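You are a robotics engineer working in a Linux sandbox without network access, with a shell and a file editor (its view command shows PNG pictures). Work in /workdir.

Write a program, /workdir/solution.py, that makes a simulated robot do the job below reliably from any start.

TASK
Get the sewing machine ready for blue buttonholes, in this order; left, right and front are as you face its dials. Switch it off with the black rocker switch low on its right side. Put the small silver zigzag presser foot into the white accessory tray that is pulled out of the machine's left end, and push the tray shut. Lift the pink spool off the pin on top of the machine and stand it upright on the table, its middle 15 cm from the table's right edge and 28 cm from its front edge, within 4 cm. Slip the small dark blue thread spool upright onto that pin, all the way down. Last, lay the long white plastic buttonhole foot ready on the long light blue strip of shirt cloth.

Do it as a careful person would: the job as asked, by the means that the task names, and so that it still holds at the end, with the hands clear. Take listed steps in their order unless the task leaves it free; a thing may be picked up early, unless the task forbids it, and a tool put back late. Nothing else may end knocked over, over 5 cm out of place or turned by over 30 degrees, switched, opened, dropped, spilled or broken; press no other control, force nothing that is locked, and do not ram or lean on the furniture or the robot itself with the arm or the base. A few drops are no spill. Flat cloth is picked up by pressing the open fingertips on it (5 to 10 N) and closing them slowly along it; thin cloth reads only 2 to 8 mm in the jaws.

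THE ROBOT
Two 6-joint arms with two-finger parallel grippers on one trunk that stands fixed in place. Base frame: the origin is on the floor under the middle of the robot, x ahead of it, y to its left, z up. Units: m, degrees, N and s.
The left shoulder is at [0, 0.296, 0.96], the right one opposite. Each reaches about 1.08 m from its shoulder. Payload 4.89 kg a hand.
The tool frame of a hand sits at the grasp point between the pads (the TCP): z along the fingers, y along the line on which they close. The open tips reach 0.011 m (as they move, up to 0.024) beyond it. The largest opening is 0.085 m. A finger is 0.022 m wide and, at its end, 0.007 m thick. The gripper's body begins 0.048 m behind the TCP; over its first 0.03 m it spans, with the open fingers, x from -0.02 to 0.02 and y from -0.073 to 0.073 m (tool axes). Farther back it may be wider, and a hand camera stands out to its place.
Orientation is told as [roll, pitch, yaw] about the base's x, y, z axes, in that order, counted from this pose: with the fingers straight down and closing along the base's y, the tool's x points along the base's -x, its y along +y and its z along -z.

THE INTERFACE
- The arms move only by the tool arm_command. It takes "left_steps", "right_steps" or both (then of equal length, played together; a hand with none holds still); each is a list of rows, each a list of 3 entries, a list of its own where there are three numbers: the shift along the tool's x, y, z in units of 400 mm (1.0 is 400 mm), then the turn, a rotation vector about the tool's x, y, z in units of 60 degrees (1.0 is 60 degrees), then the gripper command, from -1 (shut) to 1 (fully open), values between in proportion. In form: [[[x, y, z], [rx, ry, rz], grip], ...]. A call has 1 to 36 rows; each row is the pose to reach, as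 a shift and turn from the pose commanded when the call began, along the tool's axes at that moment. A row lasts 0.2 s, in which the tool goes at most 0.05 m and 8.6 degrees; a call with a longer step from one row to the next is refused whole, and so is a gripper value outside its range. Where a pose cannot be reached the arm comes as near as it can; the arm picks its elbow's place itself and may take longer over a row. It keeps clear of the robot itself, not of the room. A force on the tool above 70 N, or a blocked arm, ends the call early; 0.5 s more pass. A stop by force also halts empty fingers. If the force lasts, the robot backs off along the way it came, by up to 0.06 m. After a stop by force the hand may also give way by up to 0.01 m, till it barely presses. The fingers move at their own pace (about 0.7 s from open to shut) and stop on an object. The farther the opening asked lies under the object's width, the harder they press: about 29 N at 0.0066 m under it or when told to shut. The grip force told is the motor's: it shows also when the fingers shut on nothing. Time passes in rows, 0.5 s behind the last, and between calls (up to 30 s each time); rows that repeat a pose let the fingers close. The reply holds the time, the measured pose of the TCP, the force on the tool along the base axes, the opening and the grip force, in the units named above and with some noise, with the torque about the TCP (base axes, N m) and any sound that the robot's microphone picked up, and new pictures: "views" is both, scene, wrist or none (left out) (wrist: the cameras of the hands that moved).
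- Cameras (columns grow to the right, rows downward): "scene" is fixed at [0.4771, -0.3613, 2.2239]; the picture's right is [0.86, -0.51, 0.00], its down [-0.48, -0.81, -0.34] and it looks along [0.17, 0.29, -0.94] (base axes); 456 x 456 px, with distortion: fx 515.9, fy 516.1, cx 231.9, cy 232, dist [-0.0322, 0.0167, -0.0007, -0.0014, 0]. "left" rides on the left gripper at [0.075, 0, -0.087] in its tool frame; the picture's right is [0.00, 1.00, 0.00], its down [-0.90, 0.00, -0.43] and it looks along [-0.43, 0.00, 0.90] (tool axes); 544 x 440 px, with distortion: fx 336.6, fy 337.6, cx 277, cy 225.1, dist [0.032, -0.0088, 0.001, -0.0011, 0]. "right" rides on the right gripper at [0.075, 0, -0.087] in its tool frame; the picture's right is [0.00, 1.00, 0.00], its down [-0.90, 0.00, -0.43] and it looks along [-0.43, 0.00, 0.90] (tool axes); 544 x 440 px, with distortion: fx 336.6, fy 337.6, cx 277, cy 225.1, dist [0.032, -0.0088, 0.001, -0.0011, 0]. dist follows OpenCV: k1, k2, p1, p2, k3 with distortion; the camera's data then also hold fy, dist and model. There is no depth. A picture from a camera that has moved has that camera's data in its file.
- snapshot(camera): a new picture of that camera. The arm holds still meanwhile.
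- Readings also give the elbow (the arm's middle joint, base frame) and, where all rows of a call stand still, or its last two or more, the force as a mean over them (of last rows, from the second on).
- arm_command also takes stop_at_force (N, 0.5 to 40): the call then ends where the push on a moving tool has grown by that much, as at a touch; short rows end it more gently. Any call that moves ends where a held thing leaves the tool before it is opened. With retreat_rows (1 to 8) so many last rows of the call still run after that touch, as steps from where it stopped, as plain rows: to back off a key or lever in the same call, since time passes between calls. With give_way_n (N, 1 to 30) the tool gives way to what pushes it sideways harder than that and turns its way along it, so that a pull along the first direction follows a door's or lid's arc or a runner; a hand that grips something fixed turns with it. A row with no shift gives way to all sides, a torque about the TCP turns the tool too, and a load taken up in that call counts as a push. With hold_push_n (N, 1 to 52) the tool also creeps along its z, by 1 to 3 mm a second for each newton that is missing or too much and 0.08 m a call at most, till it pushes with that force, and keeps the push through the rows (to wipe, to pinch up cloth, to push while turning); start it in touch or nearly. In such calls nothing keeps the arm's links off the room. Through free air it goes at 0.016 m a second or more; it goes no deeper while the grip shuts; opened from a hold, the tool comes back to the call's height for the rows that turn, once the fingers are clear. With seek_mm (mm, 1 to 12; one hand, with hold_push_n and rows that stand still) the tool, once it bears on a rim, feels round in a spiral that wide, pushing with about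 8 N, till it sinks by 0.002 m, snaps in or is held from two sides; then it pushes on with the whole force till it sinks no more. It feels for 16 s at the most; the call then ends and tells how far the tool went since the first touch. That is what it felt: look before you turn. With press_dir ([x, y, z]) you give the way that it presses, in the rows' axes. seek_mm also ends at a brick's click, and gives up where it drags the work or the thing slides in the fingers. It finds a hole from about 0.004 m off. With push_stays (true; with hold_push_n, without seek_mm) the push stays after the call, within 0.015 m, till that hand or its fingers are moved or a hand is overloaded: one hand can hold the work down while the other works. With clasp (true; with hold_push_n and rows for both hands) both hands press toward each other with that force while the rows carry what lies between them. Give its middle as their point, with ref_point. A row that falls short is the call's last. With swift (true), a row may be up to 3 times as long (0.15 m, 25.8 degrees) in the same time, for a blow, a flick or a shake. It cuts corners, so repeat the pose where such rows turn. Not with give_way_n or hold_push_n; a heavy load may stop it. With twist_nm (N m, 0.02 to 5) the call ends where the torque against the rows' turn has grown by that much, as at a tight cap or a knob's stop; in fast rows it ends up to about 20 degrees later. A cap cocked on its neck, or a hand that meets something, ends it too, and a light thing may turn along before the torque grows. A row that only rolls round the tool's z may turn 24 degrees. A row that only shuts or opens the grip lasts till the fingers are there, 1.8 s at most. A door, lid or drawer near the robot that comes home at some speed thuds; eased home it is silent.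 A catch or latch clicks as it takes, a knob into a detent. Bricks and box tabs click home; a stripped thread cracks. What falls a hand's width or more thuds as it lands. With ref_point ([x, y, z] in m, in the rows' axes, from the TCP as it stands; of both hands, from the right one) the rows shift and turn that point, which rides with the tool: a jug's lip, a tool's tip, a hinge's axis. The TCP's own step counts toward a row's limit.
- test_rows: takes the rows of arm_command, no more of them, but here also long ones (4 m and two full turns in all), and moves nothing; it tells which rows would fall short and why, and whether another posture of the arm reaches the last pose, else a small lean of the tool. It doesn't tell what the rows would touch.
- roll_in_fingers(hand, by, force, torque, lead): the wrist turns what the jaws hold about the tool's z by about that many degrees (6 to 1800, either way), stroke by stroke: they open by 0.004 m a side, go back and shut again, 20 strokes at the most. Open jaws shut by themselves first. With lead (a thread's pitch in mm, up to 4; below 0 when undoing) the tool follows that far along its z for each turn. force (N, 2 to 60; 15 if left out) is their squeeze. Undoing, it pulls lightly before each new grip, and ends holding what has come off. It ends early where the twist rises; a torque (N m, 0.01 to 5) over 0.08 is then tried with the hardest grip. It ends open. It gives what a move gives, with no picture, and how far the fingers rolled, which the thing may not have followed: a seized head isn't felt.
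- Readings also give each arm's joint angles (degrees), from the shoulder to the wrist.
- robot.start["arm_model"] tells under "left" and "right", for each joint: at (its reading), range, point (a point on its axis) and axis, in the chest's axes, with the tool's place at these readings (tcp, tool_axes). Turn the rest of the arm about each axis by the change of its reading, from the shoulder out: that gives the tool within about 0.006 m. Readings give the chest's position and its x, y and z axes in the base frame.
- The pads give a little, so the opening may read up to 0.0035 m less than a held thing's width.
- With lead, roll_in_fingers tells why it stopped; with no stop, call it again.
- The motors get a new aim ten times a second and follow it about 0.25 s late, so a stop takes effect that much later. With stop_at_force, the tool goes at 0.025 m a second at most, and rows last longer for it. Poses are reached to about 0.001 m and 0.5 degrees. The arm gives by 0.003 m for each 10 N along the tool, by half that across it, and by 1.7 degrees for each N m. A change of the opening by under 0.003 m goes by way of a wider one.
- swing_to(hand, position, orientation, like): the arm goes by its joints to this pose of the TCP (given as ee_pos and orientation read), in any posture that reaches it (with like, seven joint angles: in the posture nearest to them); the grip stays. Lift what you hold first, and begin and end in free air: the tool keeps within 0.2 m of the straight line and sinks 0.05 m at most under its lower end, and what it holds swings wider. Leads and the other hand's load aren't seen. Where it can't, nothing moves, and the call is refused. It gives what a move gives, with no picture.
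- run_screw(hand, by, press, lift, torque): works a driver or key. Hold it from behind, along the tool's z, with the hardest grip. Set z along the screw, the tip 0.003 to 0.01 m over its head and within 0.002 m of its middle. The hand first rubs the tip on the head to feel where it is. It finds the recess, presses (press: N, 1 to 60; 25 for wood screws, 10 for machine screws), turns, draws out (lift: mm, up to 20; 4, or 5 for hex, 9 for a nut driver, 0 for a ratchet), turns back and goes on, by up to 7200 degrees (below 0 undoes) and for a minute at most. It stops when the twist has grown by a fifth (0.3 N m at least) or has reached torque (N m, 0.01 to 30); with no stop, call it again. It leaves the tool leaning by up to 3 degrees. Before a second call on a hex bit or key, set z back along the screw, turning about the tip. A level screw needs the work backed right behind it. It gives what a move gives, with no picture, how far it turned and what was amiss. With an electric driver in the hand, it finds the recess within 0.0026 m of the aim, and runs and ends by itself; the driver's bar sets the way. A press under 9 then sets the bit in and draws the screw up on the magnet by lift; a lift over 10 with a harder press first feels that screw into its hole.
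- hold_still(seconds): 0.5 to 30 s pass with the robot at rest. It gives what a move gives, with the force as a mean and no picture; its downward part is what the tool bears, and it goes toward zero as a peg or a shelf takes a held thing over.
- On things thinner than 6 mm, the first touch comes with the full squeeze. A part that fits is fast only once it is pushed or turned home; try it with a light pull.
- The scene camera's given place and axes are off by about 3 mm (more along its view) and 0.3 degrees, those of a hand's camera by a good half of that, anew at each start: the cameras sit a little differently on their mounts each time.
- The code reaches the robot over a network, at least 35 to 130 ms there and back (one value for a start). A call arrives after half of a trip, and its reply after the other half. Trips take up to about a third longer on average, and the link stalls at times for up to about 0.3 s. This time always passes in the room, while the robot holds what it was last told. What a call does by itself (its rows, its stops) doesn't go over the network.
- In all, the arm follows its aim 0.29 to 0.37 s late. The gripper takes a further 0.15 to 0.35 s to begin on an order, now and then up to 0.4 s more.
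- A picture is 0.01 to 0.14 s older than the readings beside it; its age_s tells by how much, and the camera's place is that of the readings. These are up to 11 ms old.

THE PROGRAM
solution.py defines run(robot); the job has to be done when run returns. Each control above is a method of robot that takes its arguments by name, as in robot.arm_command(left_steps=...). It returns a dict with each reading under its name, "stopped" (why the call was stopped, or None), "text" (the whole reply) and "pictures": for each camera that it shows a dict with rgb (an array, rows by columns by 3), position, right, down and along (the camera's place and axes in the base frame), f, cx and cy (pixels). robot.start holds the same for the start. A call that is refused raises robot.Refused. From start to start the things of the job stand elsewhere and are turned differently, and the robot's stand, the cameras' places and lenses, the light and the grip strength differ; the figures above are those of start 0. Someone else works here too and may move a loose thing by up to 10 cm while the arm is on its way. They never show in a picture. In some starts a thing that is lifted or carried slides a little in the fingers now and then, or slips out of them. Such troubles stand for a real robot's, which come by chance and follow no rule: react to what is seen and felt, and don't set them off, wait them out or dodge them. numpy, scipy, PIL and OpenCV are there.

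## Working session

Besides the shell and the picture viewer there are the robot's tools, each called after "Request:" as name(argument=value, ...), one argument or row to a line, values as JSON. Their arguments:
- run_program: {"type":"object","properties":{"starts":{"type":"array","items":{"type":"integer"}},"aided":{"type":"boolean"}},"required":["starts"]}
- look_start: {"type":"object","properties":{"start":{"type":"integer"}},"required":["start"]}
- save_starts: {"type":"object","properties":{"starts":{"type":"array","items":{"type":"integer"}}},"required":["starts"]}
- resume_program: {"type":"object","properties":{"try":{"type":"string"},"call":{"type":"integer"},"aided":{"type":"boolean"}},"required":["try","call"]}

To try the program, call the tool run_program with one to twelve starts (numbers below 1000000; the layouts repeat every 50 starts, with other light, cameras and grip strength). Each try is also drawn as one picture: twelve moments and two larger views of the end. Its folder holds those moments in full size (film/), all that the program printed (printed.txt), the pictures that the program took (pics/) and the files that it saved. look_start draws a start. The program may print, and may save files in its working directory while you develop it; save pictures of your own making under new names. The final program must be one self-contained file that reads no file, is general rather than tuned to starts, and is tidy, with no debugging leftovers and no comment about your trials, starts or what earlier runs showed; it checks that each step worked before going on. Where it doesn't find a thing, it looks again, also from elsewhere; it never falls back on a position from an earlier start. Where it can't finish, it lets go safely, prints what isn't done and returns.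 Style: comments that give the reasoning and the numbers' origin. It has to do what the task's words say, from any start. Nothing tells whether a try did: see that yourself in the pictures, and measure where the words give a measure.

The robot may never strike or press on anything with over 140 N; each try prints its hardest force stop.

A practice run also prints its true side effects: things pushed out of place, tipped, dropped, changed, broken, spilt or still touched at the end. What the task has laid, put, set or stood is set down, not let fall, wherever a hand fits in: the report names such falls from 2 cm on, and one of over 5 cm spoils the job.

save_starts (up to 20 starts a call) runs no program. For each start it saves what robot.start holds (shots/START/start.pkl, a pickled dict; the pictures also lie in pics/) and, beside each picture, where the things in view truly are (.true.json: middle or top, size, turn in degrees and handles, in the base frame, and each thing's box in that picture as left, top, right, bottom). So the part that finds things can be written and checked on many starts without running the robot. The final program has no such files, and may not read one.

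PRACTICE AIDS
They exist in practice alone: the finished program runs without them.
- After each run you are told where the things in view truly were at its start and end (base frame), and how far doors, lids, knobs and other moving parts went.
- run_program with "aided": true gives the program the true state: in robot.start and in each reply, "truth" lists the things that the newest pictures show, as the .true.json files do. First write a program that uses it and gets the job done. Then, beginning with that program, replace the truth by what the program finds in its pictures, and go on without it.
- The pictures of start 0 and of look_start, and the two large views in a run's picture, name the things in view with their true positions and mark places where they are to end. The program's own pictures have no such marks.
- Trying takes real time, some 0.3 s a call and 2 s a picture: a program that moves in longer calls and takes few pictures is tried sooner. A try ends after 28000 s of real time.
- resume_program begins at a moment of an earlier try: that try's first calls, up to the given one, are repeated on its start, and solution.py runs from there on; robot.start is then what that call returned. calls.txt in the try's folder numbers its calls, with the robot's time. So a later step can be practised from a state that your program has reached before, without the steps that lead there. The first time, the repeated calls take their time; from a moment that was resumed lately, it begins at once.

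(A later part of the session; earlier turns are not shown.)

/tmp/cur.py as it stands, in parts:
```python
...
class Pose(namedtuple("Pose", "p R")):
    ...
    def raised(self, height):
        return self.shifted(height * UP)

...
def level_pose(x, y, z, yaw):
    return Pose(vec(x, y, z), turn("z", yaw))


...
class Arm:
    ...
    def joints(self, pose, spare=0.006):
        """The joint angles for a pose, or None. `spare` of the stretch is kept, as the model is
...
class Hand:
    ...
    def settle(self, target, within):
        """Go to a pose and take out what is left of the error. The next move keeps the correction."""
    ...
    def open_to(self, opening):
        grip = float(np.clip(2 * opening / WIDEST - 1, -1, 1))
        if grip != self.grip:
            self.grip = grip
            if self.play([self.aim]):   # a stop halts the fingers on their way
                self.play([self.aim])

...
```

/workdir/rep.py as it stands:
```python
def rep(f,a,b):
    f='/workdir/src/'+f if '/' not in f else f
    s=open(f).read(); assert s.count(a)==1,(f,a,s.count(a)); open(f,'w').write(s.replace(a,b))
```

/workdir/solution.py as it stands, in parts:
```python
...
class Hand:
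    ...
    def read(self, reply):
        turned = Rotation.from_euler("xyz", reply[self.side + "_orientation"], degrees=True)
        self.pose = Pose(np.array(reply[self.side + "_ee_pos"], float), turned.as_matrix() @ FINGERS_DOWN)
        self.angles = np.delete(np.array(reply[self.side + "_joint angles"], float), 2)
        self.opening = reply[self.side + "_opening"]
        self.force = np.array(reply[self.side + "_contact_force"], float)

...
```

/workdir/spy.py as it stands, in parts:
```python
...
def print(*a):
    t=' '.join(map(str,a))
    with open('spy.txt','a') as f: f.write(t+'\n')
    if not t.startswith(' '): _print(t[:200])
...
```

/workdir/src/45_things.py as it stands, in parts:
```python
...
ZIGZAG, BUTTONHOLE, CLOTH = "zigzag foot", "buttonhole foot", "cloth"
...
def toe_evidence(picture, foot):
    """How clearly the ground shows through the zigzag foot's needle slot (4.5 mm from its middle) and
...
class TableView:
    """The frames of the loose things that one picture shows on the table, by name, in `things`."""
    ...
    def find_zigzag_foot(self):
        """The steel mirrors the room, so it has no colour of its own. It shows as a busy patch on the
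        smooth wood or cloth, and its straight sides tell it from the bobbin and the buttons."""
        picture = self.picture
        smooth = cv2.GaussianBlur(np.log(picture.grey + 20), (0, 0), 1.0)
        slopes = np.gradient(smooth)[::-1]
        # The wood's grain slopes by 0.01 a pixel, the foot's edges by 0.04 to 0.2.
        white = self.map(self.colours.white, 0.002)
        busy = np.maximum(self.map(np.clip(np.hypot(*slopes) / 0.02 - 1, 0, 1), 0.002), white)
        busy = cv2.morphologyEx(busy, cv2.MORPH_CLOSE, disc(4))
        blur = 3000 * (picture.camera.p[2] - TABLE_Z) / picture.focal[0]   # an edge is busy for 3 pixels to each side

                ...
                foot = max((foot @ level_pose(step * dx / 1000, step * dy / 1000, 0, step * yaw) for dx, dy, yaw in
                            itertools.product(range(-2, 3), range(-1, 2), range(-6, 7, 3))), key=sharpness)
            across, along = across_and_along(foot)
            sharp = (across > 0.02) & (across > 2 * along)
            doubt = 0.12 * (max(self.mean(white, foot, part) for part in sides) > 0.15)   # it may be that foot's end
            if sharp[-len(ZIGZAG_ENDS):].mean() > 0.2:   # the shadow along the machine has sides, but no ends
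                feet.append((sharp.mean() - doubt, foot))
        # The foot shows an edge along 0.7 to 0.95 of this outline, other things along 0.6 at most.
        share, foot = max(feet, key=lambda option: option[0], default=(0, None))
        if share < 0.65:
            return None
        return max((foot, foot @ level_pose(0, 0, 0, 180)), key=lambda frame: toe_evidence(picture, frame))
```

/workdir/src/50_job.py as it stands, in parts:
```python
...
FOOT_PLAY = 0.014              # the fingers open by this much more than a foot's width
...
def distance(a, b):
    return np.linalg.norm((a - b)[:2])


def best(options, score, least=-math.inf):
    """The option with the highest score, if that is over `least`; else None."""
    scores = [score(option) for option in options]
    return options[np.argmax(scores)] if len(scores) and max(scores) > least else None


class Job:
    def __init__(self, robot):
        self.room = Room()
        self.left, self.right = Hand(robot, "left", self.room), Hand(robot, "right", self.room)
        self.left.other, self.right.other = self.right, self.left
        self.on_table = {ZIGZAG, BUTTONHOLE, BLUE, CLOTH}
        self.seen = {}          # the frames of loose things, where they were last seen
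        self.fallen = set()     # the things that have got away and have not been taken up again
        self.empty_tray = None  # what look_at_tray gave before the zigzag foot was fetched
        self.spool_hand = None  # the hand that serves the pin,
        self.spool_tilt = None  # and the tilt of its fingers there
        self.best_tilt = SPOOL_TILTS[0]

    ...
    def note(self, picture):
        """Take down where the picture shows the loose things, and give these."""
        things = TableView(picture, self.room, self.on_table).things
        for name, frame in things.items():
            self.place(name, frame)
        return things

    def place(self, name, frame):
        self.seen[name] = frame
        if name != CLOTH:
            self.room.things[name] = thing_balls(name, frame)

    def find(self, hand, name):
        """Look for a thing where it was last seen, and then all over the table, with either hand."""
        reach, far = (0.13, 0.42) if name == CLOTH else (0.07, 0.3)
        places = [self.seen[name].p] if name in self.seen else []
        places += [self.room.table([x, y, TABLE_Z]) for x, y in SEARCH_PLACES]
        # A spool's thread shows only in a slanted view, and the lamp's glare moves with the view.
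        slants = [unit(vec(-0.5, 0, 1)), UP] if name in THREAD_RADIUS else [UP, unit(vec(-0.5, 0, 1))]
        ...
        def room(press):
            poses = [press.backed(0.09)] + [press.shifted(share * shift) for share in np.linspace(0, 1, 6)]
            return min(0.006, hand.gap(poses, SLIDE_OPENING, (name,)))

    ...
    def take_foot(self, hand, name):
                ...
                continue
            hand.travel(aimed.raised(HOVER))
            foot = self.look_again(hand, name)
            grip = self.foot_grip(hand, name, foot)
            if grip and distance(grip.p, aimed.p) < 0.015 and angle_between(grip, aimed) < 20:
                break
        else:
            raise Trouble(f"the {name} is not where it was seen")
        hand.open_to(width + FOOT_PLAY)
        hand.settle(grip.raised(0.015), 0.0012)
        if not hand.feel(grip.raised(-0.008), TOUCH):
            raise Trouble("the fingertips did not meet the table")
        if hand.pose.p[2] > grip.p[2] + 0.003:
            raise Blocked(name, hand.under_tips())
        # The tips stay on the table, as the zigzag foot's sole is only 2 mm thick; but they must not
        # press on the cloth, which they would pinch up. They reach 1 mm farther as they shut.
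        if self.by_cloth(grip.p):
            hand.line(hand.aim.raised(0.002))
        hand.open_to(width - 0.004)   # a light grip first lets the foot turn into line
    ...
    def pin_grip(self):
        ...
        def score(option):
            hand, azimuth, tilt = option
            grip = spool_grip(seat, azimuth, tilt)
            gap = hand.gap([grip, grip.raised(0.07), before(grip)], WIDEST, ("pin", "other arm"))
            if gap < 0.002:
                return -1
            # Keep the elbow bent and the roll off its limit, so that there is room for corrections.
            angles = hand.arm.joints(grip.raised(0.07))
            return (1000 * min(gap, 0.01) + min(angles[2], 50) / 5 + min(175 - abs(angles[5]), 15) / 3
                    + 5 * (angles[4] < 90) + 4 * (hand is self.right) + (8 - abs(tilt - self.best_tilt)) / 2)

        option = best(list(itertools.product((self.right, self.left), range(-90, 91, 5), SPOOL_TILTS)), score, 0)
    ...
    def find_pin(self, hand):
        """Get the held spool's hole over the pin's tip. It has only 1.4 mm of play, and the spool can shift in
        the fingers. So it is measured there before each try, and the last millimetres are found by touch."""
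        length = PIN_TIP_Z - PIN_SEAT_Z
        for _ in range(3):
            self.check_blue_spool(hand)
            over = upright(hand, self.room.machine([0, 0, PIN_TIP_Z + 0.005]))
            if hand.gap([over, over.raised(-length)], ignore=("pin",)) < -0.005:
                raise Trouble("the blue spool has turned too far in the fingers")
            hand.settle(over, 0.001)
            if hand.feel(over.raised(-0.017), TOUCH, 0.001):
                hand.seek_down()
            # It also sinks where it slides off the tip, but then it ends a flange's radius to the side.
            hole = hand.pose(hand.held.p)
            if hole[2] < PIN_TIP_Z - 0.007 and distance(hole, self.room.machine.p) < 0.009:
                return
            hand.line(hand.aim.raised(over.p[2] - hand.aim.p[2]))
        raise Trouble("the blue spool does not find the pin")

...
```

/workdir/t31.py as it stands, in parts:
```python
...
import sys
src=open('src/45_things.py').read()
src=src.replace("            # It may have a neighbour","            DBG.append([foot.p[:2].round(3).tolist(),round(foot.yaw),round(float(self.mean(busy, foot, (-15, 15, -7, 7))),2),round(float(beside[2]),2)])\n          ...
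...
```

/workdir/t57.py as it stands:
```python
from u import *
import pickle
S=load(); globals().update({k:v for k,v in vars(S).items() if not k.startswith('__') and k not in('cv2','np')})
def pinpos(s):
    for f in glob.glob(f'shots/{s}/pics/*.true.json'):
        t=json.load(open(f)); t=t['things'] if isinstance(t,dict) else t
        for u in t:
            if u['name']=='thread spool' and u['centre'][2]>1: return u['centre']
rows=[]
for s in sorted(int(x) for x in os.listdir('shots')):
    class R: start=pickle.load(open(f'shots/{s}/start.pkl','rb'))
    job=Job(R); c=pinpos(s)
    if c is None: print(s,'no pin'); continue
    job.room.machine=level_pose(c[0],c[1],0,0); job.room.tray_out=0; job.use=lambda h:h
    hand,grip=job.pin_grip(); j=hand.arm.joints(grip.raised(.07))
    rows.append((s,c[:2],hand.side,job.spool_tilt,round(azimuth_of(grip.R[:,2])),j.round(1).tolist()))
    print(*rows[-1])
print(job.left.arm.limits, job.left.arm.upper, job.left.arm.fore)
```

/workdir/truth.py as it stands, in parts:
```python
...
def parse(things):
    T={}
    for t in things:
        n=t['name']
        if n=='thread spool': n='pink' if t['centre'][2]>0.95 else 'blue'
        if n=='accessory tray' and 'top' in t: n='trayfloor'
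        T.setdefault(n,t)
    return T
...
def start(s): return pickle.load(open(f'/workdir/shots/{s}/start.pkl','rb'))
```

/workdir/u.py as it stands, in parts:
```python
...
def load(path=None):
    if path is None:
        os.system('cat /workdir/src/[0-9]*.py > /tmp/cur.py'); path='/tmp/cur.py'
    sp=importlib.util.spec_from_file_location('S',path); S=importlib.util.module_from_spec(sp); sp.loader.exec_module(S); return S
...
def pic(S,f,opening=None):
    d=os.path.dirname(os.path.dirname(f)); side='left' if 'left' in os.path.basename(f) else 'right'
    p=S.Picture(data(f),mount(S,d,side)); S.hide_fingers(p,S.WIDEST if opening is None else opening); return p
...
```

```bash
cd /workdir && cp -r src src_1620 && python3 - <<'E'
from rep import rep
rep('45_things.py','''        share, foot = max(feet, key=lambda option: option[0], default=(0, None))
        if share < 0.65:
            return None
        return max((foot, foot @ level_pose(0, 0, 0, 180)), key=lambda frame: toe_evidence(picture, frame))
''','''        share, foot = max(feet, key=lambda option: option[0], default=(0, None))
        return foot if share >= 0.65 else None
''')
rep('45_things.py','''        smooth wood or cloth, and its straight sides tell it from the bobbin and the buttons."""
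''','''        smooth wood or cloth, and its straight sides tell it from the bobbin and the buttons. Which of its
        ends has the toes is left open here."""
''')
rep('50_job.py','''        self.fallen = set()     # the things''','''        self.toes = np.zeros(3)   # toward the zigzag foot's toes; the longer, the surer
        self.fallen = set()     # the things''')
rep('50_job.py','''        things = TableView(picture, self.room, self.on_table).things
        for name, frame in things.items():
            self.place(name, frame)
        return things
''','''        things = TableView(picture, self.room, self.on_table).things
        if ZIGZAG in things:
            things[ZIGZAG] = self.toes_ahead(picture, things[ZIGZAG])
        for name, frame in things.items():
            self.place(name, frame)
        return things

    def toes_ahead(self, picture, foot):
        """The zigzag foot's frame with its x toward the toes. From some sides the steel looks as dark as
        its slot, so all views since the foot last moved have a say."""
        if ZIGZAG in self.seen and distance(self.seen[ZIGZAG].p, foot.p) > 0.005:
            self.toes = np.zeros(3)
        ends = [foot, foot @ level_pose(0, 0, 0, 180)]
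        self.toes += sum(toe_evidence(picture, end) * end.R[:, 0] for end in ends)
        return best(ends, lambda end: end.R[:, 0] @ self.toes)
''')
rep('50_job.py','''        hand.open_to(width + FOOT_PLAY)
        hand.settle(grip.raised(0.015), 0.0012)
''','''        self.toes = np.zeros(3)   # the fingers may turn the foot on the spot
        hand.open_to(width + FOOT_PLAY)
        hand.settle(grip.raised(0.015), 0.0012)
''')
rep('50_job.py','''            # Keep the elbow bent and the roll off its limit, so that there is room for corrections.
            angles = hand.arm.joints(grip.raised(0.07))
            return (1000 * min(gap, 0.01) + min(angles[2], 50) / 5 + min(175 - abs(angles[5]), 15) / 3
                    + 5 * (angles[4] < 90) + 4 * (hand is self.right) + (8 - abs(tilt - self.best_tilt)) / 2)
''','''            # Keep the elbow bent and the roll off its limit, so that there is room for corrections: the arm's
            # model ends at 14 and at 173 degrees, and each degree of a spool's lean takes 3 and 0.5 of these.
            angles = hand.arm.joints(grip.raised(0.07))
            cramped = angles[2] < 18 or abs(angles[5]) > 171
            return (1000 * min(gap, 0.01) + min(angles[2], 50) / 5 + min(175 - abs(angles[5]), 15) / 3 + 5 * (not cramped)
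                    + 5 * (angles[4] < 90) + 4 * (hand is self.right) + (8 - abs(tilt - self.best_tilt)) / 2)
''')
rep('50_job.py','''"the blue spool has turned too far in the fingers"''','''"the arm cannot hold the blue spool upright over the pin"''')
E
sed -n '/^class Job/,/def use/p' src/50_job.py; python3 t57.py | awk '{print $1,$4,$5,$6,$9,$12}' | tr '\n' ';' | cut -c1-2600
```

```text
class Job:
    def __init__(self, robot):
        self.room = Room()
        self.left, self.right = Hand(robot, "left", self.room), Hand(robot, "right", self.room)
        self.left.other, self.right.other = self.right, self.left
        self.on_table = {ZIGZAG, BUTTONHOLE, BLUE, CLOTH}
        self.seen = {}          # the frames of loose things, where they were last seen
        self.toes = np.zeros(3)   # toward the zigzag foot's toes; the longer, the surer
        self.fallen = set()     # the things that have got away and have not been taken up again
        self.empty_tray = None  # what look_at_tray gave before the zigzag foot was fetched
        self.spool_hand = None  # the hand that serves the pin,
        self.spool_tilt = None  # and the tilt of its fingers there
        self.best_tilt = SPOOL_TILTS[0]

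    def use(self, hand):
0 right 52 30 36.6, 161.0];1 right 52 45 63.7, 156.6];2 right 52 50 68.4, 155.6];3 right 52 50 21.1, 159.6];4 right 52 45 74.3, 157.2];5 right 52 50 68.4, 155.7];6 right 52 45 83.5, 157.9];7 right 52 45 63.6, 156.6];8 right 52 45 63.6, 156.7];9 right 52 30 36.6, 161.0];10 right 52 45 83.6, 157.9];11 right 52 35 73.6, 159.7];12 right 52 45 83.5, 157.9];13 right 52 45 44.6, 159.0];14 right 52 45 83.5, 157.9];15 right 52 45 63.6, 156.6];16 right 52 40 57.2, 157.9];17 right 52 45 63.6, 156.6];18 right 52 40 35.8, 160.3];19 right 52 40 91.2, 155.3];20 right 52 30 97.3, 157.3];21 left 56 -30 19.2, 169.2];22 right 52 40 69.1, 158.2];23 right 52 40 79.2, 158.7];24 right 52 50 72.8, 159.7];25 right 52 30 36.7, 161.0];26 right 52 35 48.6, 159.3];27 right 52 30 36.6, 161.0];28 right 52 50 21.3, 159.6];29 right 52 35 85.9, 156.4];30 right 52 45 63.6, 156.7];31 right 52 35 48.6, 159.3];32 right 52 50 21.2, 159.6];33 right 52 40 69.1, 158.3];34 right 52 40 91.2, 155.3];35 right 52 45 44.6, 159.0];36 right 52 45 44.6, 159.0];37 right 52 40 57.2, 157.9];38 right 52 60 56.7, 156.1];39 right 52 50 68.4, 155.7];40 right 52 45 63.6, 156.6];41 right 52 40 79.2, 158.7];42 right 52 40 69.1, 158.3];43 right 52 40 57.3, 157.9];44 right 52 45 58.4, 159.6];45 right 52 50 68.3, 155.7];46 right 52 50 68.4, 155.7];47 right 52 40 91.2, 155.3];48 right 52 40 79.2, 158.7];49 right 52 45 83.5, 157.9];50 right 52 30 36.6, 161.0];51 right 52 45 63.6, 156.6];52 right 52 50 68.4, 155.7];53 right 52 50 21.1, 159.6];54 right 52 45 74.3, 157.2];55 right 52 50 68.4, 155.7];56 right 52 45 83.5, 157.9];57 right 52 45 63.6, 156.6];58 right 52 45 63.6, 156.7];59 right 52 30 36.6, 161.0];169 right 52 40 91.2, 155.3];172 right 52 40 69.1, 158.3];190 right 52 45 63.7, 156.6];192 right 52 40 69.2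, 158.2];204 right 52 45 74.2, 157.2];[[-170.     ;[     ;[     ;[     ;[-170.     ;[-175. 0.3920465013015885    ;
```

```bash
cd /workdir && python3 - <<'E'
from rep import rep
rep('50_job.py','''        self.seen = {}          # the frames of loose things, where they were last seen
        self.toes = np.zeros(3)   # toward the zigzag foot's toes; the longer, the surer
        self.fallen = set()     # the things that have got away and have not been taken up again
        self.empty_tray = None  # what look_at_tray gave before the zigzag foot was fetched
        self.spool_hand = None  # the hand that serves the pin,
        self.spool_tilt = None  # and the tilt of its fingers there
''','''        self.seen = {}            # the frames of loose things, where they were last seen
        self.toes = np.zeros(3)   # toward the zigzag foot's toes; the longer, the surer
        self.fallen = set()       # the things that have got away and have not been taken up again
        self.empty_tray = None    # what look_at_tray gave before the zigzag foot was fetched
        self.spool_hand = None    # the hand that serves the pin,
        self.spool_tilt = None    # and the tilt of its fingers there
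''')
E
cat > t60.py <<'E'
from u import *
import pickle
S=load(); globals().update({k:v for k,v in vars(S).items() if not k.startswith('__') and k not in('cv2','np')})
res=dict(pickle.load(open('toes2.pkl','rb')))
for d in ('runs/063_start217','runs/063_start221','runs/053_start198'):
    s=int(d[-3:])%50
    class R: start=pickle.load(open(f'shots/{s}/start.pkl','rb'))
    t=[u for f in glob.glob(f'shots/{s}/pics/*.true.json') for u in (lambda t:t['things'] if isinstance(t,dict) else t)(json.load(open(f))) if 'zigzag' in u['name']][0]
    job=Job(R); r=room(S,d); job.room.machine,job.room.table=r.machine,r.table; out=[]
    for f,*_ in res[d][:7]:
        f=glob.glob(d+'/pics/*'+f+'.png')[-1] if not f[:3].isdigit() else d+'/pics/'+f+'.png'
        foot=job.note(pic(S,f)).get(ZIGZAG)
        out.append(foot and (round((foot.yaw-t['yaw']+270)%360-180),round(float(np.linalg.norm(job.toes)),1)))
    print(d,out)
E
python3 t60.py; cat src/[0-9]*.py > solution.py; python3 -m pyflakes solution.py; awk 'length>135' solution.py | wc -l; md5sum solution.py; cp solution.py final_1705.py; df -h /workdir | tail -1
```

```text
0
255ae5296772cc652857dd4a4850f468  solution.py
/dev/vda        252G  3.0G   79G   4% /
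Traceback (most recent call last):
  File "/workdir/t60.py", line 11, in <module>
    f=glob.glob(d+'/pics/*'+f+'.png')[-1] if not f[:3].isdigit() else d+'/pics/'+f+'.png'
      ~~~~~~~~~~~~~~~~~~~~~~~~~~~~~~~^^^^
IndexError: list index out of range
python3.13: No module named pyflakes
```

```bash
cd /workdir && sed -i "s#^        f=glob.*#        f=d+'/pics/'+f.strip('/')+'.png'#" t60.py && python3 t60.py; python3 -c "import ast;ast.parse(open('solution.py').read())" && echo ok
```

```text
runs/063_start217 [(-1, 0.6), (0, 2.2), (1, 4.0), (0, 3.9), (-1, 5.4), (0, 5.0), (-1, 6.3)]
runs/063_start221 [(0, 0.4), (0, 1.7), (0, 3.5), (0, 2.9), (0, 2.9), (1, 2.5), (1, 3.2)]
runs/053_start198 [(-1, 0.2), (0, 1.1), (0, 0.7), (0, 1.3), (0, 1.5)]
ok
```

Request:
run_program(
  starts=[267,271,230,231,232,233,234,235,236,237,238,241],
  aided=false,
)

```text
start 267: the program ran to its end; ended at 328 s after 183 calls; force stops 0; side effects: none; picture: runs/064_start267/film.png
truly, at the start (base frame, m): power switch middle [0.824, -0.099, 0.818], turned to 12.0 degrees (shut -12.0, open 12.0); zigzag presser foot middle [0.536, 0.249, 0.763], turned -145.0 degrees; accessory tray top [0.829, 0.262, 0.782], turned -90.0 degrees; accessory tray middle [0.821, 0.304, 0.812], slid to 0.1 (shut 0.0, open 0.1); thread spool middle [0.87, -0.026, 1.081], turned -59.0 degrees; table right end top [0.685, 0.09, 0.76], turned -90.0 degrees; thread spool middle [0.548, -0.01, 0.787], turned 6.0 degrees; white buttonhole foot middle [0.609, 0.179, 0.764], turned 85.0 degrees; shirt placket strip middle [0.432, 0.115, 0.761]
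truly, at the end (base frame, m): accessory tray middle [0.821, 0.204, 0.812], slid to 0.0 (shut 0.0, open 0.1); thread spool middle [0.636, 0.052, 0.787], turned -55.0 degrees; table right end top [0.685, 0.09, 0.76], turned -90.0 degrees; thread spool middle [0.869, -0.026, 1.081], turned -59.0 degrees; white buttonhole foot middle [0.43, 0.107, 0.765], turned -4.0 degrees; shirt placket strip middle [0.432, 0.115, 0.761]
truly, parts that move: power switch turns from -12 (shut) to 12 (open) degrees: 12 at the start, -12 to 12 on the way, -12 at the end; accessory tray slides from 0 (shut) to 100 (open) mm: 100 at the start, -0 to 100 on the way, 0 at the end; winder spindle turns from 0 (shut) to 360 (open) degrees: -0 at the start, -0 to -0 on the way, -0 at the end; bobbin winder slides from 0 (shut) to 10 (open) mm: 0 at the start, 0 to 0 on the way, 0 at the end; stitch dial turns from -100 (shut) to 100 (open) degrees: -60 at the start, -60 to -60 on the way, -60 at the end; thread tension dial turns from -50 (shut) to 50 (open) degrees: -0 at the start, -0 to -0 on the way, -0 at the end; hand wheel turns from 0 (shut) to 360 (open) degrees: 0 at the start, 0 to 0 on the way, 0 at the end; stitch length dial turns from -90 (shut) to 90 (open) degrees: 45 at the start, 45 to 45 on the way, 45 at the end
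All steps are done.

start 271: the program ran to its end; ended at 302 s after 176 calls; force stops 0; side effects: none; picture: runs/064_start271/film.png
truly, at the start (base frame, m): power switch middle [0.974, -0.049, 0.818], turned to 12.0 degrees (shut -12.0, open 12.0); zigzag presser foot middle [0.687, 0.298, 0.763], turned -144.0 degrees; accessory tray top [0.979, 0.312, 0.782], turned -90.0 degrees; accessory tray middle [0.971, 0.353, 0.812], slid to 0.1 (shut 0.0, open 0.1); thread spool middle [1.02, 0.024, 1.081], turned -59.0 degrees; table right end top [0.835, 0.14, 0.76], turned -90.0 degrees; thread spool middle [0.678, 0.04, 0.787], turned 4.0 degrees; spool pin top [1.02, 0.024, 1.054], turned -90.0 degrees; white buttonhole foot middle [0.793, 0.204, 0.764], turned 118.0 degrees; shirt placket strip middle [0.582, 0.165, 0.761]
truly, at the end (base frame, m): accessory tray top [0.979, 0.212, 0.782], turned -90.0 degrees; accessory tray middle [0.971, 0.253, 0.812], slid to 0.0 (shut 0.0, open 0.1); thread spool middle [0.782, 0.099, 0.787], turned -69.0 degrees; table right end top [0.835, 0.14, 0.76], turned -90.0 degrees; thread spool middle [1.02, 0.025, 1.081], turned 74.0 degrees; spool pin top [1.02, 0.024, 1.054], turned -90.0 degrees; white buttonhole foot middle [0.586, 0.174, 0.765], turned 176.0 degrees; shirt placket strip middle [0.582, 0.165, 0.761]
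truly, parts that move: power switch turns from -12 (shut) to 12 (open) degrees: 12 at the start, -12 to 12 on the way, -12 at the end; accessory tray slides from 0 (shut) to 100 (open) mm: 100 at the start, -0 to 100 on the way, 0 at the end; winder spindle turns from 0 (shut) to 360 (open) degrees: -0 at the start, -0 to -0 on the way, 0 at the end; bobbin winder slides from 0 (shut) to 10 (open) mm: 0 at the start, 0 to 0 on the way, 0 at the end; stitch dial turns from -100 (shut) to 100 (open) degrees: -60 at the start, -60 to -60 on the way, -60 at the end; thread tension dial turns from -50 (shut) to 50 (open) degrees: -0 at the start, -0 to -0 on the way, -0 at the end; hand wheel turns from 0 (shut) to 360 (open) degrees: 0 at the start, 0 to 0 on the way, 0 at the end; stitch length dial turns from -90 (shut) to 90 (open) degrees: 45 at the start, 45 to 45 on the way, 45 at the end
All steps are done.

start 230: the program ran to its end; ended at 318 s after 182 calls; force stops 0; side effects: none; picture: runs/064_start230/film.png
truly, at the start (base frame, m): power switch middle [0.824, -0.099, 0.818], turned to 12.0 degrees (shut -12.0, open 12.0); zigzag presser foot middle [0.526, 0.227, 0.763], turned -142.0 degrees; accessory tray middle [0.821, 0.304, 0.812], slid to 0.1 (shut 0.0, open 0.1); thread spool middle [0.87, -0.026, 1.081], turned -59.0 degrees; table right end top [0.685, 0.09, 0.76], turned -90.0 degrees; thread spool middle [0.537, -0.007, 0.787], turned -93.0 degrees; spool pin top [0.87, -0.026, 1.054], turned -90.0 degrees; white buttonhole foot middle [0.624, 0.167, 0.764], turned 42.0 degrees; shirt placket strip middle [0.432, 0.115, 0.761]
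truly, at the end (base frame, m): power switch middle [0.824, -0.099, 0.818], turned to -12.0 degrees (shut -12.0, open 12.0); accessory tray middle [0.821, 0.204, 0.812], slid to 0.0 (shut 0.0, open 0.1); thread spool middle [0.634, 0.049, 0.787], turned -54.0 degrees; table right end top [0.685, 0.09, 0.76], turned -90.0 degrees; thread spool middle [0.87, -0.026, 1.081], turned -159.0 degrees; spool pin top [0.87, -0.026, 1.054], turned -90.0 degrees; white buttonhole foot middle [0.431, 0.105, 0.765], turned -4.0 degrees; shirt placket strip middle [0.432, 0.115, 0.761]
truly, parts that move: power switch turns from -12 (shut) to 12 (open) degrees: 12 at the start, -12 to 12 on the way, -12 at the end; accessory tray slides from 0 (shut) to 100 (open) mm: 100 at the start, -0 to 100 on the way, 0 at the end; winder spindle turns from 0 (shut) to 360 (open) degrees: -0 at the start, -0 to -0 on the way, -0 at the end; bobbin winder slides from 0 (shut) to 10 (open) mm: 0 at the start, 0 to 0 on the way, 0 at the end; stitch dial turns from -100 (shut) to 100 (open) degrees: -60 at the start, -60 to -60 on the way, -60 at the end; thread tension dial turns from -50 (shut) to 50 (open) degrees: -0 at the start, -0 to -0 on the way, 0 at the end; hand wheel turns from 0 (shut) to 360 (open) degrees: 0 at the start, 0 to 0 on the way, 0 at the end; stitch length dial turns from -90 (shut) to 90 (open) degrees: 45 at the start, 45 to 45 on the way, 45 at the end
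All steps are done.

start 231: the program ran to its end; ended at 406 s after 223 calls; force stops 0; side effects: none; picture: runs/064_start231/film.png
truly, at the start (base frame, m): power switch middle [0.924, -0.199, 0.818], turned to 12.0 degrees (shut -12.0, open 12.0); zigzag presser foot middle [0.663, 0.105, 0.763], turned -5.0 degrees; accessory tray top [0.929, 0.162, 0.782], turned -90.0 degrees; accessory tray middle [0.921, 0.203, 0.812], slid to 0.1 (shut 0.0, open 0.1); thread spool middle [0.97, -0.126, 1.081], turned -59.0 degrees; table right end top [0.785, -0.01, 0.76], turned -90.0 degrees; thread spool middle [0.609, -0.108, 0.787], turned 15.0 degrees; spool pin top [0.97, -0.126, 1.054], turned -90.0 degrees; white buttonhole foot middle [0.707, 0.052, 0.764], turned -90.0 degrees; shirt placket strip middle [0.532, 0.015, 0.761]
truly, at the end (base frame, m): power switch middle [0.924, -0.199, 0.818], turned to -12.0 degrees (shut -12.0, open 12.0); accessory tray middle [0.921, 0.103, 0.812], slid to 0.0 (shut 0.0, open 0.1); thread spool middle [0.734, -0.05, 0.787], turned -54.0 degrees; table right end top [0.785, -0.01, 0.76], turned -90.0 degrees; thread spool middle [0.971, -0.124, 1.081], turned -51.0 degrees; spool pin top [0.97, -0.126, 1.054], turned -90.0 degrees; white buttonhole foot middle [0.532, 0.007, 0.765], turned -4.0 degrees; shirt placket strip middle [0.532, 0.015, 0.761]
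truly, parts that move: power switch turns from -12 (shut) to 12 (open) degrees: 12 at the start, -12 to 12 on the way, -12 at the end; accessory tray slides from 0 (shut) to 100 (open) mm: 100 at the start, -0 to 100 on the way, 0 at the end; winder spindle turns from 0 (shut) to 360 (open) degrees: -0 at the start, -0 to -0 on the way, -0 at the end; bobbin winder slides from 0 (shut) to 10 (open) mm: 0 at the start, 0 to 0 on the way, 0 at the end; stitch dial turns from -100 (shut) to 100 (open) degrees: -60 at the start, -60 to -60 on the way, -60 at the end; thread tension dial turns from -50 (shut) to 50 (open) degrees: -0 at the start, -0 to -0 on the way, 0 at the end; hand wheel turns from 0 (shut) to 360 (open) degrees: 0 at the start, 0 to 0 on the way, 0 at the end; stitch length dial turns from -90 (shut) to 90 (open) degrees: 45 at the start, 45 to 45 on the way, 45 at the end
Trouble: the zigzag foot slipped out of the fingers.
Trouble: the zigzag foot slipped out of the fingers.
All steps are done.

start 232: the program ran to its end; ended at 338 s after 186 calls; force stops 0; side effects: none; picture: runs/064_start232/film.png
truly, at the start (base frame, m): power switch middle [0.874, 0.051, 0.818], turned to 12.0 degrees (shut -12.0, open 12.0); zigzag presser foot middle [0.656, 0.418, 0.763], turned -48.0 degrees; accessory tray middle [0.871, 0.454, 0.812], slid to 0.1 (shut 0.0, open 0.1); thread spool middle [0.92, 0.124, 1.081], turned -59.0 degrees; table right end top [0.735, 0.24, 0.76], turned -90.0 degrees; thread spool middle [0.589, 0.148, 0.787], turned 96.0 degrees; spool pin top [0.92, 0.124, 1.054], turned -90.0 degrees; white buttonhole foot middle [0.683, 0.331, 0.764], turned 57.0 degrees; shirt placket strip middle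 [0.482, 0.265, 0.761]
truly, at the end (base frame, m): power switch middle [0.874, 0.051, 0.818], turned to -12.0 degrees (shut -12.0, open 12.0); accessory tray middle [0.871, 0.354, 0.812], slid to 0.0 (shut 0.0, open 0.1); thread spool middle [0.684, 0.203, 0.787], turned -58.0 degrees; table right end top [0.735, 0.24, 0.76], turned -90.0 degrees; thread spool middle [0.919, 0.124, 1.081], turned 26.0 degrees; spool pin top [0.92, 0.124, 1.054], turned -90.0 degrees; white buttonhole foot middle [0.481, 0.258, 0.765], turned -4.0 degrees; shirt placket strip middle [0.482, 0.265, 0.761]
truly, parts that move: power switch turns from -12 (shut) to 12 (open) degrees: 12 at the start, -12 to 12 on the way, -12 at the end; accessory tray slides from 0 (shut) to 100 (open) mm: 100 at the start, -0 to 100 on the way, 0 at the end; winder spindle turns from 0 (shut) to 360 (open) degrees: -0 at the start, -0 to -0 on the way, -0 at the end; bobbin winder slides from 0 (shut) to 10 (open) mm: 0 at the start, 0 to 0 on the way, 0 at the end; stitch dial turns from -100 (shut) to 100 (open) degrees: -60 at the start, -60 to -60 on the way, -60 at the end; thread tension dial turns from -50 (shut) to 50 (open) degrees: -0 at the start, -0 to -0 on the way, -0 at the end; hand wheel turns from 0 (shut) to 360 (open) degrees: 0 at the start, 0 to 0 on the way, 0 at the end; stitch length dial turns from -90 (shut) to 90 (open) degrees: 45 at the start, 45 to 45 on the way, 45 at the end
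All steps are done.

start 233: the program ran to its end; ended at 307 s after 179 calls; force stops 0; side effects: none; picture: runs/064_start233/film.png
truly, at the start (base frame, m): power switch middle [0.824, -0.149, 0.818], turned to 12.0 degrees (shut -12.0, open 12.0); zigzag presser foot middle [0.542, 0.196, 0.763], turned 83.0 degrees; accessory tray middle [0.821, 0.254, 0.812], slid to 0.1 (shut 0.0, open 0.1); thread spool middle [0.87, -0.076, 1.081], turned -59.0 degrees; table right end top [0.685, 0.04, 0.76], turned -90.0 degrees; thread spool middle [0.627, -0.055, 0.787], turned 93.0 degrees; spool pin top [0.87, -0.076, 1.054], turned -90.0 degrees; white buttonhole foot middle [0.611, 0.18, 0.764], turned -33.0 degrees; shirt placket strip middle [0.432, 0.065, 0.761]
truly, at the end (base frame, m): power switch middle [0.824, -0.149, 0.818], turned to -12.0 degrees (shut -12.0, open 12.0); accessory tray middle [0.821, 0.154, 0.812], slid to 0.0 (shut 0.0, open 0.1); thread spool middle [0.632, 0.022, 0.787], turned -52.0 degrees; table right end top [0.685, 0.04, 0.76], turned -90.0 degrees; thread spool middle [0.869, -0.076, 1.081], turned 33.0 degrees; spool pin top [0.87, -0.076, 1.054], turned -90.0 degrees; white buttonhole foot middle [0.43, 0.058, 0.765], turned -4.0 degrees; shirt placket strip middle [0.432, 0.066, 0.761]
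truly, parts that move: power switch turns from -12 (shut) to 12 (open) degrees: 12 at the start, -12 to 12 on the way, -12 at the end; accessory tray slides from 0 (shut) to 100 (open) mm: 100 at the start, -0 to 100 on the way, 0 at the end; winder spindle turns from 0 (shut) to 360 (open) degrees: -0 at the start, -0 to -0 on the way, -0 at the end; bobbin winder slides from 0 (shut) to 10 (open) mm: 0 at the start, 0 to 0 on the way, 0 at the end; stitch dial turns from -100 (shut) to 100 (open) degrees: -60 at the start, -60 to -60 on the way, -60 at the end; thread tension dial turns from -50 (shut) to 50 (open) degrees: -0 at the start, -0 to -0 on the way, -0 at the end; hand wheel turns from 0 (shut) to 360 (open) degrees: 0 at the start, 0 to 0 on the way, 0 at the end; stitch length dial turns from -90 (shut) to 90 (open) degrees: 45 at the start, 45 to 45 on the way, 45 at the end
All steps are done.

start 234: the program ran to its end; ended at 312 s after 179 calls; force stops 0; side effects: none; picture: runs/064_start234/film.png
truly, at the start (base frame, m): zigzag presser foot middle [0.604, 0.085, 0.763], turned -87.0 degrees; accessory tray top [0.729, 0.162, 0.782], turned -90.0 degrees; accessory tray middle [0.721, 0.204, 0.812], slid to 0.1 (shut 0.0, open 0.1); thread spool middle [0.77, -0.126, 1.081], turned -59.0 degrees; table right end top [0.585, -0.01, 0.76], turned -90.0 degrees; thread spool middle [0.479, -0.101, 0.787], turned 165.0 degrees; spool pin top [0.77, -0.126, 1.054], turned -90.0 degrees; white buttonhole foot middle [0.507, 0.052, 0.764], turned -90.0 degrees; shirt placket strip middle [0.332, 0.015, 0.761]; thread tension dial middle [0.684, 0.013, 1.008], turned to -0.0 degrees (shut -50.0, open 50.0); reverse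 key middle [0.687, 0.075, 0.972], slid to -0.0 (shut 0.0, open 0.003)
truly, at the end (base frame, m): power switch middle [0.724, -0.199, 0.818], turned to -12.0 degrees (shut -12.0, open 12.0); accessory tray middle [0.721, 0.104, 0.812], slid to 0.0 (shut 0.0, open 0.1); thread spool middle [0.535, -0.044, 0.787], turned -60.0 degrees; table right end top [0.585, -0.01, 0.76], turned -90.0 degrees; thread spool middle [0.77, -0.126, 1.081], turned 95.0 degrees; white buttonhole foot middle [0.335, 0.023, 0.765], turned 176.0 degrees; shirt placket strip middle [0.332, 0.015, 0.761]; winder spindle middle [0.726, -0.156, 1.06], turned to -0.0 degrees (shut 0.0, open 360.0); stitch dial middle [0.681, -0.146, 1.0], turned to -60.0 degrees (shut -100.0, open 100.0); bobbin winder middle [0.726, -0.149, 1.056], slid to 0.0 (shut 0.0, open 0.01); hand wheel middle [0.747, -0.209, 0.998], turned to 0.0 degrees (shut 0.0, open 360.0)
truly, parts that move: accessory tray slides from 0 (shut) to 100 (open) mm: 100 at the start, -0 to 100 on the way, 0 at the end; thread tension dial turns from -50 (shut) to 50 (open) degrees: -0 at the start, -0 to -0 on the way, -0 at the end; reverse key slides from 0 (shut) to 3 (open) mm: -0 at the start, -0 to -0 on the way, -0 at the end; winder spindle turns from 0 (shut) to 360 (open) degrees: -0 at the start, -0 to -0 on the way, -0 at the end; bobbin winder slides from 0 (shut) to 10 (open) mm: 0 at the start, 0 to 0 on the way, 0 at the end; stitch dial turns from -100 (shut) to 100 (open) degrees: -60 at the start, -60 to -60 on the way, -60 at the end; hand wheel turns from 0 (shut) to 360 (open) degrees: 0 at the start, 0 to 0 on the way, 0 at the end; stitch length dial turns from -90 (shut) to 90 (open) degrees: 45 at the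 start, 45 to 45 on the way, 45 at the end
All steps are done.

start 235: the program ran to its end; ended at 346 s after 195 calls; force stops 0; side effects: none; picture: runs/064_start235/film.png
truly, at the start (base frame, m): power switch middle [0.874, -0.049, 0.818], turned to 12.0 degrees (shut -12.0, open 12.0); zigzag presser foot middle [0.707, 0.328, 0.763], turned -103.0 degrees; accessory tray top [0.879, 0.312, 0.782], turned -90.0 degrees; accessory tray middle [0.871, 0.354, 0.812], slid to 0.1 (shut 0.0, open 0.1); thread spool middle [0.92, 0.024, 1.081], turned -59.0 degrees; table right end top [0.735, 0.14, 0.76], turned -90.0 degrees; thread spool middle [0.735, 0.081, 0.787], turned -146.0 degrees; spool pin top [0.92, 0.024, 1.054], turned -90.0 degrees; white buttonhole foot middle [0.648, 0.202, 0.764], turned 168.0 degrees; shirt placket strip middle [0.482, 0.165, 0.761]
truly, at the end (base frame, m): power switch middle [0.874, -0.049, 0.818], turned to -12.0 degrees (shut -12.0, open 12.0); accessory tray middle [0.871, 0.254, 0.812], slid to 0.0 (shut 0.0, open 0.1); thread spool middle [0.681, 0.11, 0.787], turned -64.0 degrees; table right end top [0.735, 0.14, 0.76], turned -90.0 degrees; thread spool middle [0.919, 0.024, 1.081], turned 179.0 degrees; spool pin top [0.92, 0.024, 1.054], turned -90.0 degrees; white buttonhole foot middle [0.486, 0.172, 0.765], turned 176.0 degrees; shirt placket strip middle [0.482, 0.165, 0.761]
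truly, parts that move: power switch turns from -12 (shut) to 12 (open) degrees: 12 at the start, -12 to 12 on the way, -12 at the end; accessory tray slides from 0 (shut) to 100 (open) mm: 100 at the start, -0 to 100 on the way, 0 at the end; winder spindle turns from 0 (shut) to 360 (open) degrees: -0 at the start, -0 to -0 on the way, -0 at the end; bobbin winder slides from 0 (shut) to 10 (open) mm: 0 at the start, 0 to 0 on the way, 0 at the end; stitch dial turns from -100 (shut) to 100 (open) degrees: -60 at the start, -60 to -60 on the way, -60 at the end; thread tension dial turns from -50 (shut) to 50 (open) degrees: -0 at the start, -0 to -0 on the way, -0 at the end; hand wheel turns from 0 (shut) to 360 (open) degrees: 0 at the start, 0 to 0 on the way, 0 at the end; stitch length dial turns from -90 (shut) to 90 (open) degrees: 45 at the start, 45 to 45 on the way, 45 at the end
Trouble: the fingers missed the zigzag foot.
All steps are done.

start 236: the program ran to its end; ended at 312 s after 177 calls; force stops 0; side effects: none; picture: runs/064_start236/film.png
truly, at the start (base frame, m): power switch middle [0.874, -0.049, 0.818], turned to 12.0 degrees (shut -12.0, open 12.0); zigzag presser foot middle [0.704, 0.272, 0.763], turned 164.0 degrees; accessory tray top [0.879, 0.312, 0.782], turned -90.0 degrees; accessory tray middle [0.871, 0.354, 0.812], slid to 0.1 (shut 0.0, open 0.1); thread spool middle [0.92, 0.024, 1.081], turned -59.0 degrees; table right end top [0.735, 0.14, 0.76], turned -90.0 degrees; thread spool middle [0.623, 0.1, 0.787], turned -151.0 degrees; spool pin top [0.92, 0.024, 1.054], turned -90.0 degrees; white buttonhole foot middle [0.648, 0.208, 0.764], turned 2.0 degrees; shirt placket strip middle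 [0.482, 0.165, 0.761]
truly, at the end (base frame, m): power switch middle [0.874, -0.049, 0.818], turned to -12.0 degrees (shut -12.0, open 12.0); accessory tray middle [0.871, 0.254, 0.812], slid to 0.0 (shut 0.0, open 0.1); thread spool middle [0.7, 0.098, 0.787], turned -25.0 degrees; table right end top [0.735, 0.14, 0.76], turned -90.0 degrees; thread spool middle [0.919, 0.025, 1.081], turned 154.0 degrees; spool pin top [0.92, 0.024, 1.054], turned -90.0 degrees; white buttonhole foot middle [0.48, 0.155, 0.765], turned -4.0 degrees; shirt placket strip middle [0.482, 0.165, 0.761]
truly, parts that move: power switch turns from -12 (shut) to 12 (open) degrees: 12 at the start, -12 to 12 on the way, -12 at the end; accessory tray slides from 0 (shut) to 100 (open) mm: 100 at the start, -0 to 100 on the way, 0 at the end; winder spindle turns from 0 (shut) to 360 (open) degrees: -0 at the start, -0 to -0 on the way, -0 at the end; bobbin winder slides from 0 (shut) to 10 (open) mm: 0 at the start, 0 to 0 on the way, 0 at the end; stitch dial turns from -100 (shut) to 100 (open) degrees: -60 at the start, -60 to -60 on the way, -60 at the end; thread tension dial turns from -50 (shut) to 50 (open) degrees: -0 at the start, -0 to -0 on the way, 0 at the end; hand wheel turns from 0 (shut) to 360 (open) degrees: 0 at the start, 0 to 0 on the way, -0 at the end; stitch length dial turns from -90 (shut) to 90 (open) degrees: 45 at the start, 45 to 45 on the way, 45 at the end
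All steps are done.

start 237: the program ran to its end; ended at 415 s after 241 calls; force stops 0; side effects: none; picture: runs/064_start237/film.png
truly, at the start (base frame, m): power switch middle [0.874, -0.149, 0.818], turned to 12.0 degrees (shut -12.0, open 12.0); zigzag presser foot middle [0.582, 0.23, 0.763], turned 174.0 degrees; accessory tray top [0.879, 0.212, 0.782], turned -90.0 degrees; accessory tray middle [0.871, 0.254, 0.812], slid to 0.1 (shut 0.0, open 0.1); thread spool middle [0.92, -0.076, 1.081], turned -59.0 degrees; table right end top [0.735, 0.04, 0.76], turned -90.0 degrees; thread spool middle [0.573, -0.047, 0.787], turned -97.0 degrees; white buttonhole foot middle [0.675, 0.117, 0.764], turned -40.0 degrees; shirt placket strip middle [0.482, 0.065, 0.761]
truly, at the end (base frame, m): power switch middle [0.874, -0.149, 0.818], turned to -12.0 degrees (shut -12.0, open 12.0); accessory tray middle [0.871, 0.154, 0.812], slid to 0.0 (shut 0.0, open 0.1); thread spool middle [0.685, 0.005, 0.787], turned -50.0 degrees; table right end top [0.735, 0.04, 0.76], turned -90.0 degrees; thread spool middle [0.92, -0.075, 1.081], turned -167.0 degrees; white buttonhole foot middle [0.481, 0.057, 0.765], turned -4.0 degrees; shirt placket strip middle [0.482, 0.065, 0.761]
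truly, parts that move: power switch turns from -12 (shut) to 12 (open) degrees: 12 at the start, -12 to 12 on the way, -12 at the end; accessory tray slides from 0 (shut) to 100 (open) mm: 100 at the start, -0 to 100 on the way, 0 at the end; winder spindle turns from 0 (shut) to 360 (open) degrees: -0 at the start, -0 to -0 on the way, -0 at the end; bobbin winder slides from 0 (shut) to 10 (open) mm: 0 at the start, 0 to 0 on the way, 0 at the end; stitch dial turns from -100 (shut) to 100 (open) degrees: -60 at the start, -60 to -60 on the way, -60 at the end; thread tension dial turns from -50 (shut) to 50 (open) degrees: -0 at the start, -0 to -0 on the way, -0 at the end; hand wheel turns from 0 (shut) to 360 (open) degrees: 0 at the start, 0 to 0 on the way, 0 at the end; stitch length dial turns from -90 (shut) to 90 (open) degrees: 45 at the start, 45 to 45 on the way, 45 at the end
Trouble: the zigzag foot slipped out of the fingers.
Trouble: the fingers missed the zigzag foot.
Trouble: the zigzag foot slipped out of the fingers.
All steps are done.

start 238: the program ran to its end; ended at 307 s after 174 calls; force stops 0; side effects: none; picture: runs/064_start238/film.png
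truly, at the start (base frame, m): power switch middle [0.724, 0.101, 0.818], turned to 12.0 degrees (shut -12.0, open 12.0); zigzag presser foot middle [0.521, 0.4, 0.763], turned 67.0 degrees; accessory tray top [0.729, 0.462, 0.782], turned -90.0 degrees; accessory tray middle [0.721, 0.504, 0.812], slid to 0.1 (shut 0.0, open 0.1); thread spool middle [0.77, 0.174, 1.081], turned -59.0 degrees; table right end top [0.585, 0.29, 0.76], turned -90.0 degrees; thread spool middle [0.553, 0.197, 0.787], turned 178.0 degrees; spool pin top [0.77, 0.174, 1.054], turned -90.0 degrees; white buttonhole foot middle [0.543, 0.332, 0.764], turned -59.0 degrees; shirt placket strip middle [0.332, 0.315, 0.761]; winder spindle middle [0.726, 0.144, 1.06], turned to -0.0 degrees (shut 0.0, open 360.0); stitch dial middle [0.681, 0.154, 1.0], turned to -60.0 degrees (shut -100.0, open 100.0); bobbin winder middle [0.726, 0.151, 1.056], slid to 0.0 (shut 0.0, open 0.01)
truly, at the end (base frame, m): power switch middle [0.724, 0.101, 0.818], turned to -12.0 degrees (shut -12.0, open 12.0); accessory tray middle [0.721, 0.404, 0.812], slid to 0.0 (shut 0.0, open 0.1); thread spool middle [0.533, 0.258, 0.787], turned -99.0 degrees; table right end top [0.585, 0.29, 0.76], turned -90.0 degrees; thread spool middle [0.77, 0.174, 1.081], turned 128.0 degrees; spool pin top [0.77, 0.174, 1.054], turned -90.0 degrees; white buttonhole foot middle [0.331, 0.307, 0.765], turned -4.0 degrees; shirt placket strip middle [0.332, 0.315, 0.761]; thread tension dial middle [0.684, 0.313, 1.008], turned to -0.0 degrees (shut -50.0, open 50.0); reverse key middle [0.687, 0.375, 0.972], slid to -0.0 (shut 0.0, open 0.003); start and stop key middle [0.687, 0.375, 0.946], slid to -0.0 (shut 0.0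, open 0.003); stitch dial middle [0.681, 0.154, 1.0], turned to -60.0 degrees (shut -100.0, open 100.0); bobbin winder middle [0.726, 0.151, 1.056], slid to 0.0 (shut 0.0, open 0.01); winder spindle middle [0.726, 0.144, 1.06], turned to -0.0 degrees (shut 0.0, open 360.0)
truly, parts that move: power switch turns from -12 (shut) to 12 (open) degrees: 12 at the start, -12 to 12 on the way, -12 at the end; accessory tray slides from 0 (shut) to 100 (open) mm: 100 at the start, -0 to 100 on the way, 0 at the end; winder spindle turns from 0 (shut) to 360 (open) degrees: -0 at the start, -0 to -0 on the way, -0 at the end; stitch dial turns from -100 (shut) to 100 (open) degrees: -60 at the start, -60 to -60 on the way, -60 at the end; bobbin winder slides from 0 (shut) to 10 (open) mm: 0 at the start, 0 to 0 on the way, 0 at the end; thread tension dial turns from -50 (shut) to 50 (open) degrees: -0 at the start, -0 to -0 on the way, -0 at the end; reverse key slides from 0 (shut) to 3 (open) mm: -0 at the start, -0 to -0 on the way, -0 at the end; start and stop key slides from 0 (shut) to 3 (open) mm: -0 at the start, -0 to -0 on the way, -0 at the end
All steps are done.

start 241: the program ran to its end; ended at 360 s after 216 calls; force stops 0; side effects: none; picture: runs/064_start241/film.png
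truly, at the start (base frame, m): power switch middle [0.774, -0.149, 0.818], turned to 12.0 degrees (shut -12.0, open 12.0); zigzag presser foot middle [0.513, 0.206, 0.763], turned -141.0 degrees; accessory tray top [0.779, 0.212, 0.782], turned -90.0 degrees; accessory tray middle [0.771, 0.254, 0.812], slid to 0.1 (shut 0.0, open 0.1); thread spool middle [0.82, -0.076, 1.081], turned -59.0 degrees; table right end top [0.635, 0.04, 0.76], turned -90.0 degrees; thread spool middle [0.533, -0.023, 0.787], turned -137.0 degrees; spool pin top [0.82, -0.076, 1.054], turned -90.0 degrees; white buttonhole foot middle [0.559, 0.126, 0.764], turned -71.0 degrees; shirt placket strip middle [0.382, 0.065, 0.761]; thread tension dial middle [0.734, 0.063, 1.008], turned to -0.0 degrees (shut -50.0, open 50.0); reverse key middle [0.737, 0.125, 0.972], slid to -0.0 (shut 0.0, open 0.003); start and stop key middle [0.737, 0.125, 0.946], slid to -0.0 (shut 0.0, open 0.003); stitch dial middle [0.731, -0.096, 1.0], turned to -60.0 degrees (shut -100.0, open 100.0)
truly, at the end (base frame, m): accessory tray middle [0.771, 0.154, 0.812], slid to 0.0 (shut 0.0, open 0.1); thread spool middle [0.596, 0.022, 0.787], turned -63.0 degrees; table right end top [0.635, 0.04, 0.76], turned -90.0 degrees; thread spool middle [0.819, -0.076, 1.081], turned 149.0 degrees; spool pin top [0.82, -0.076, 1.054], turned -90.0 degrees; white buttonhole foot middle [0.38, 0.058, 0.765], turned -4.0 degrees; shirt placket strip middle [0.382, 0.065, 0.761]
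truly, parts that move: power switch turns from -12 (shut) to 12 (open) degrees: 12 at the start, -12 to 12 on the way, -12 at the end; accessory tray slides from 0 (shut) to 100 (open) mm: 100 at the start, -0 to 100 on the way, 0 at the end; thread tension dial turns from -50 (shut) to 50 (open) degrees: -0 at the start, -0 to -0 on the way, -0 at the end; reverse key slides from 0 (shut) to 3 (open) mm: -0 at the start, -0 to -0 on the way, -0 at the end; start and stop key slides from 0 (shut) to 3 (open) mm: -0 at the start, -0 to -0 on the way, -0 at the end; stitch dial turns from -100 (shut) to 100 (open) degrees: -60 at the start, -60 to -60 on the way, -60 at the end; winder spindle turns from 0 (shut) to 360 (open) degrees: -0 at the start, -0 to -0 on the way, -0 at the end; bobbin winder slides from 0 (shut) to 10 (open) mm: 0 at the start, 0 to 0 on the way, 0 at the end
Trouble: the zigzag foot slipped out of the fingers.
Trouble: the zigzag foot slipped out of the fingers.
All steps are done.
```

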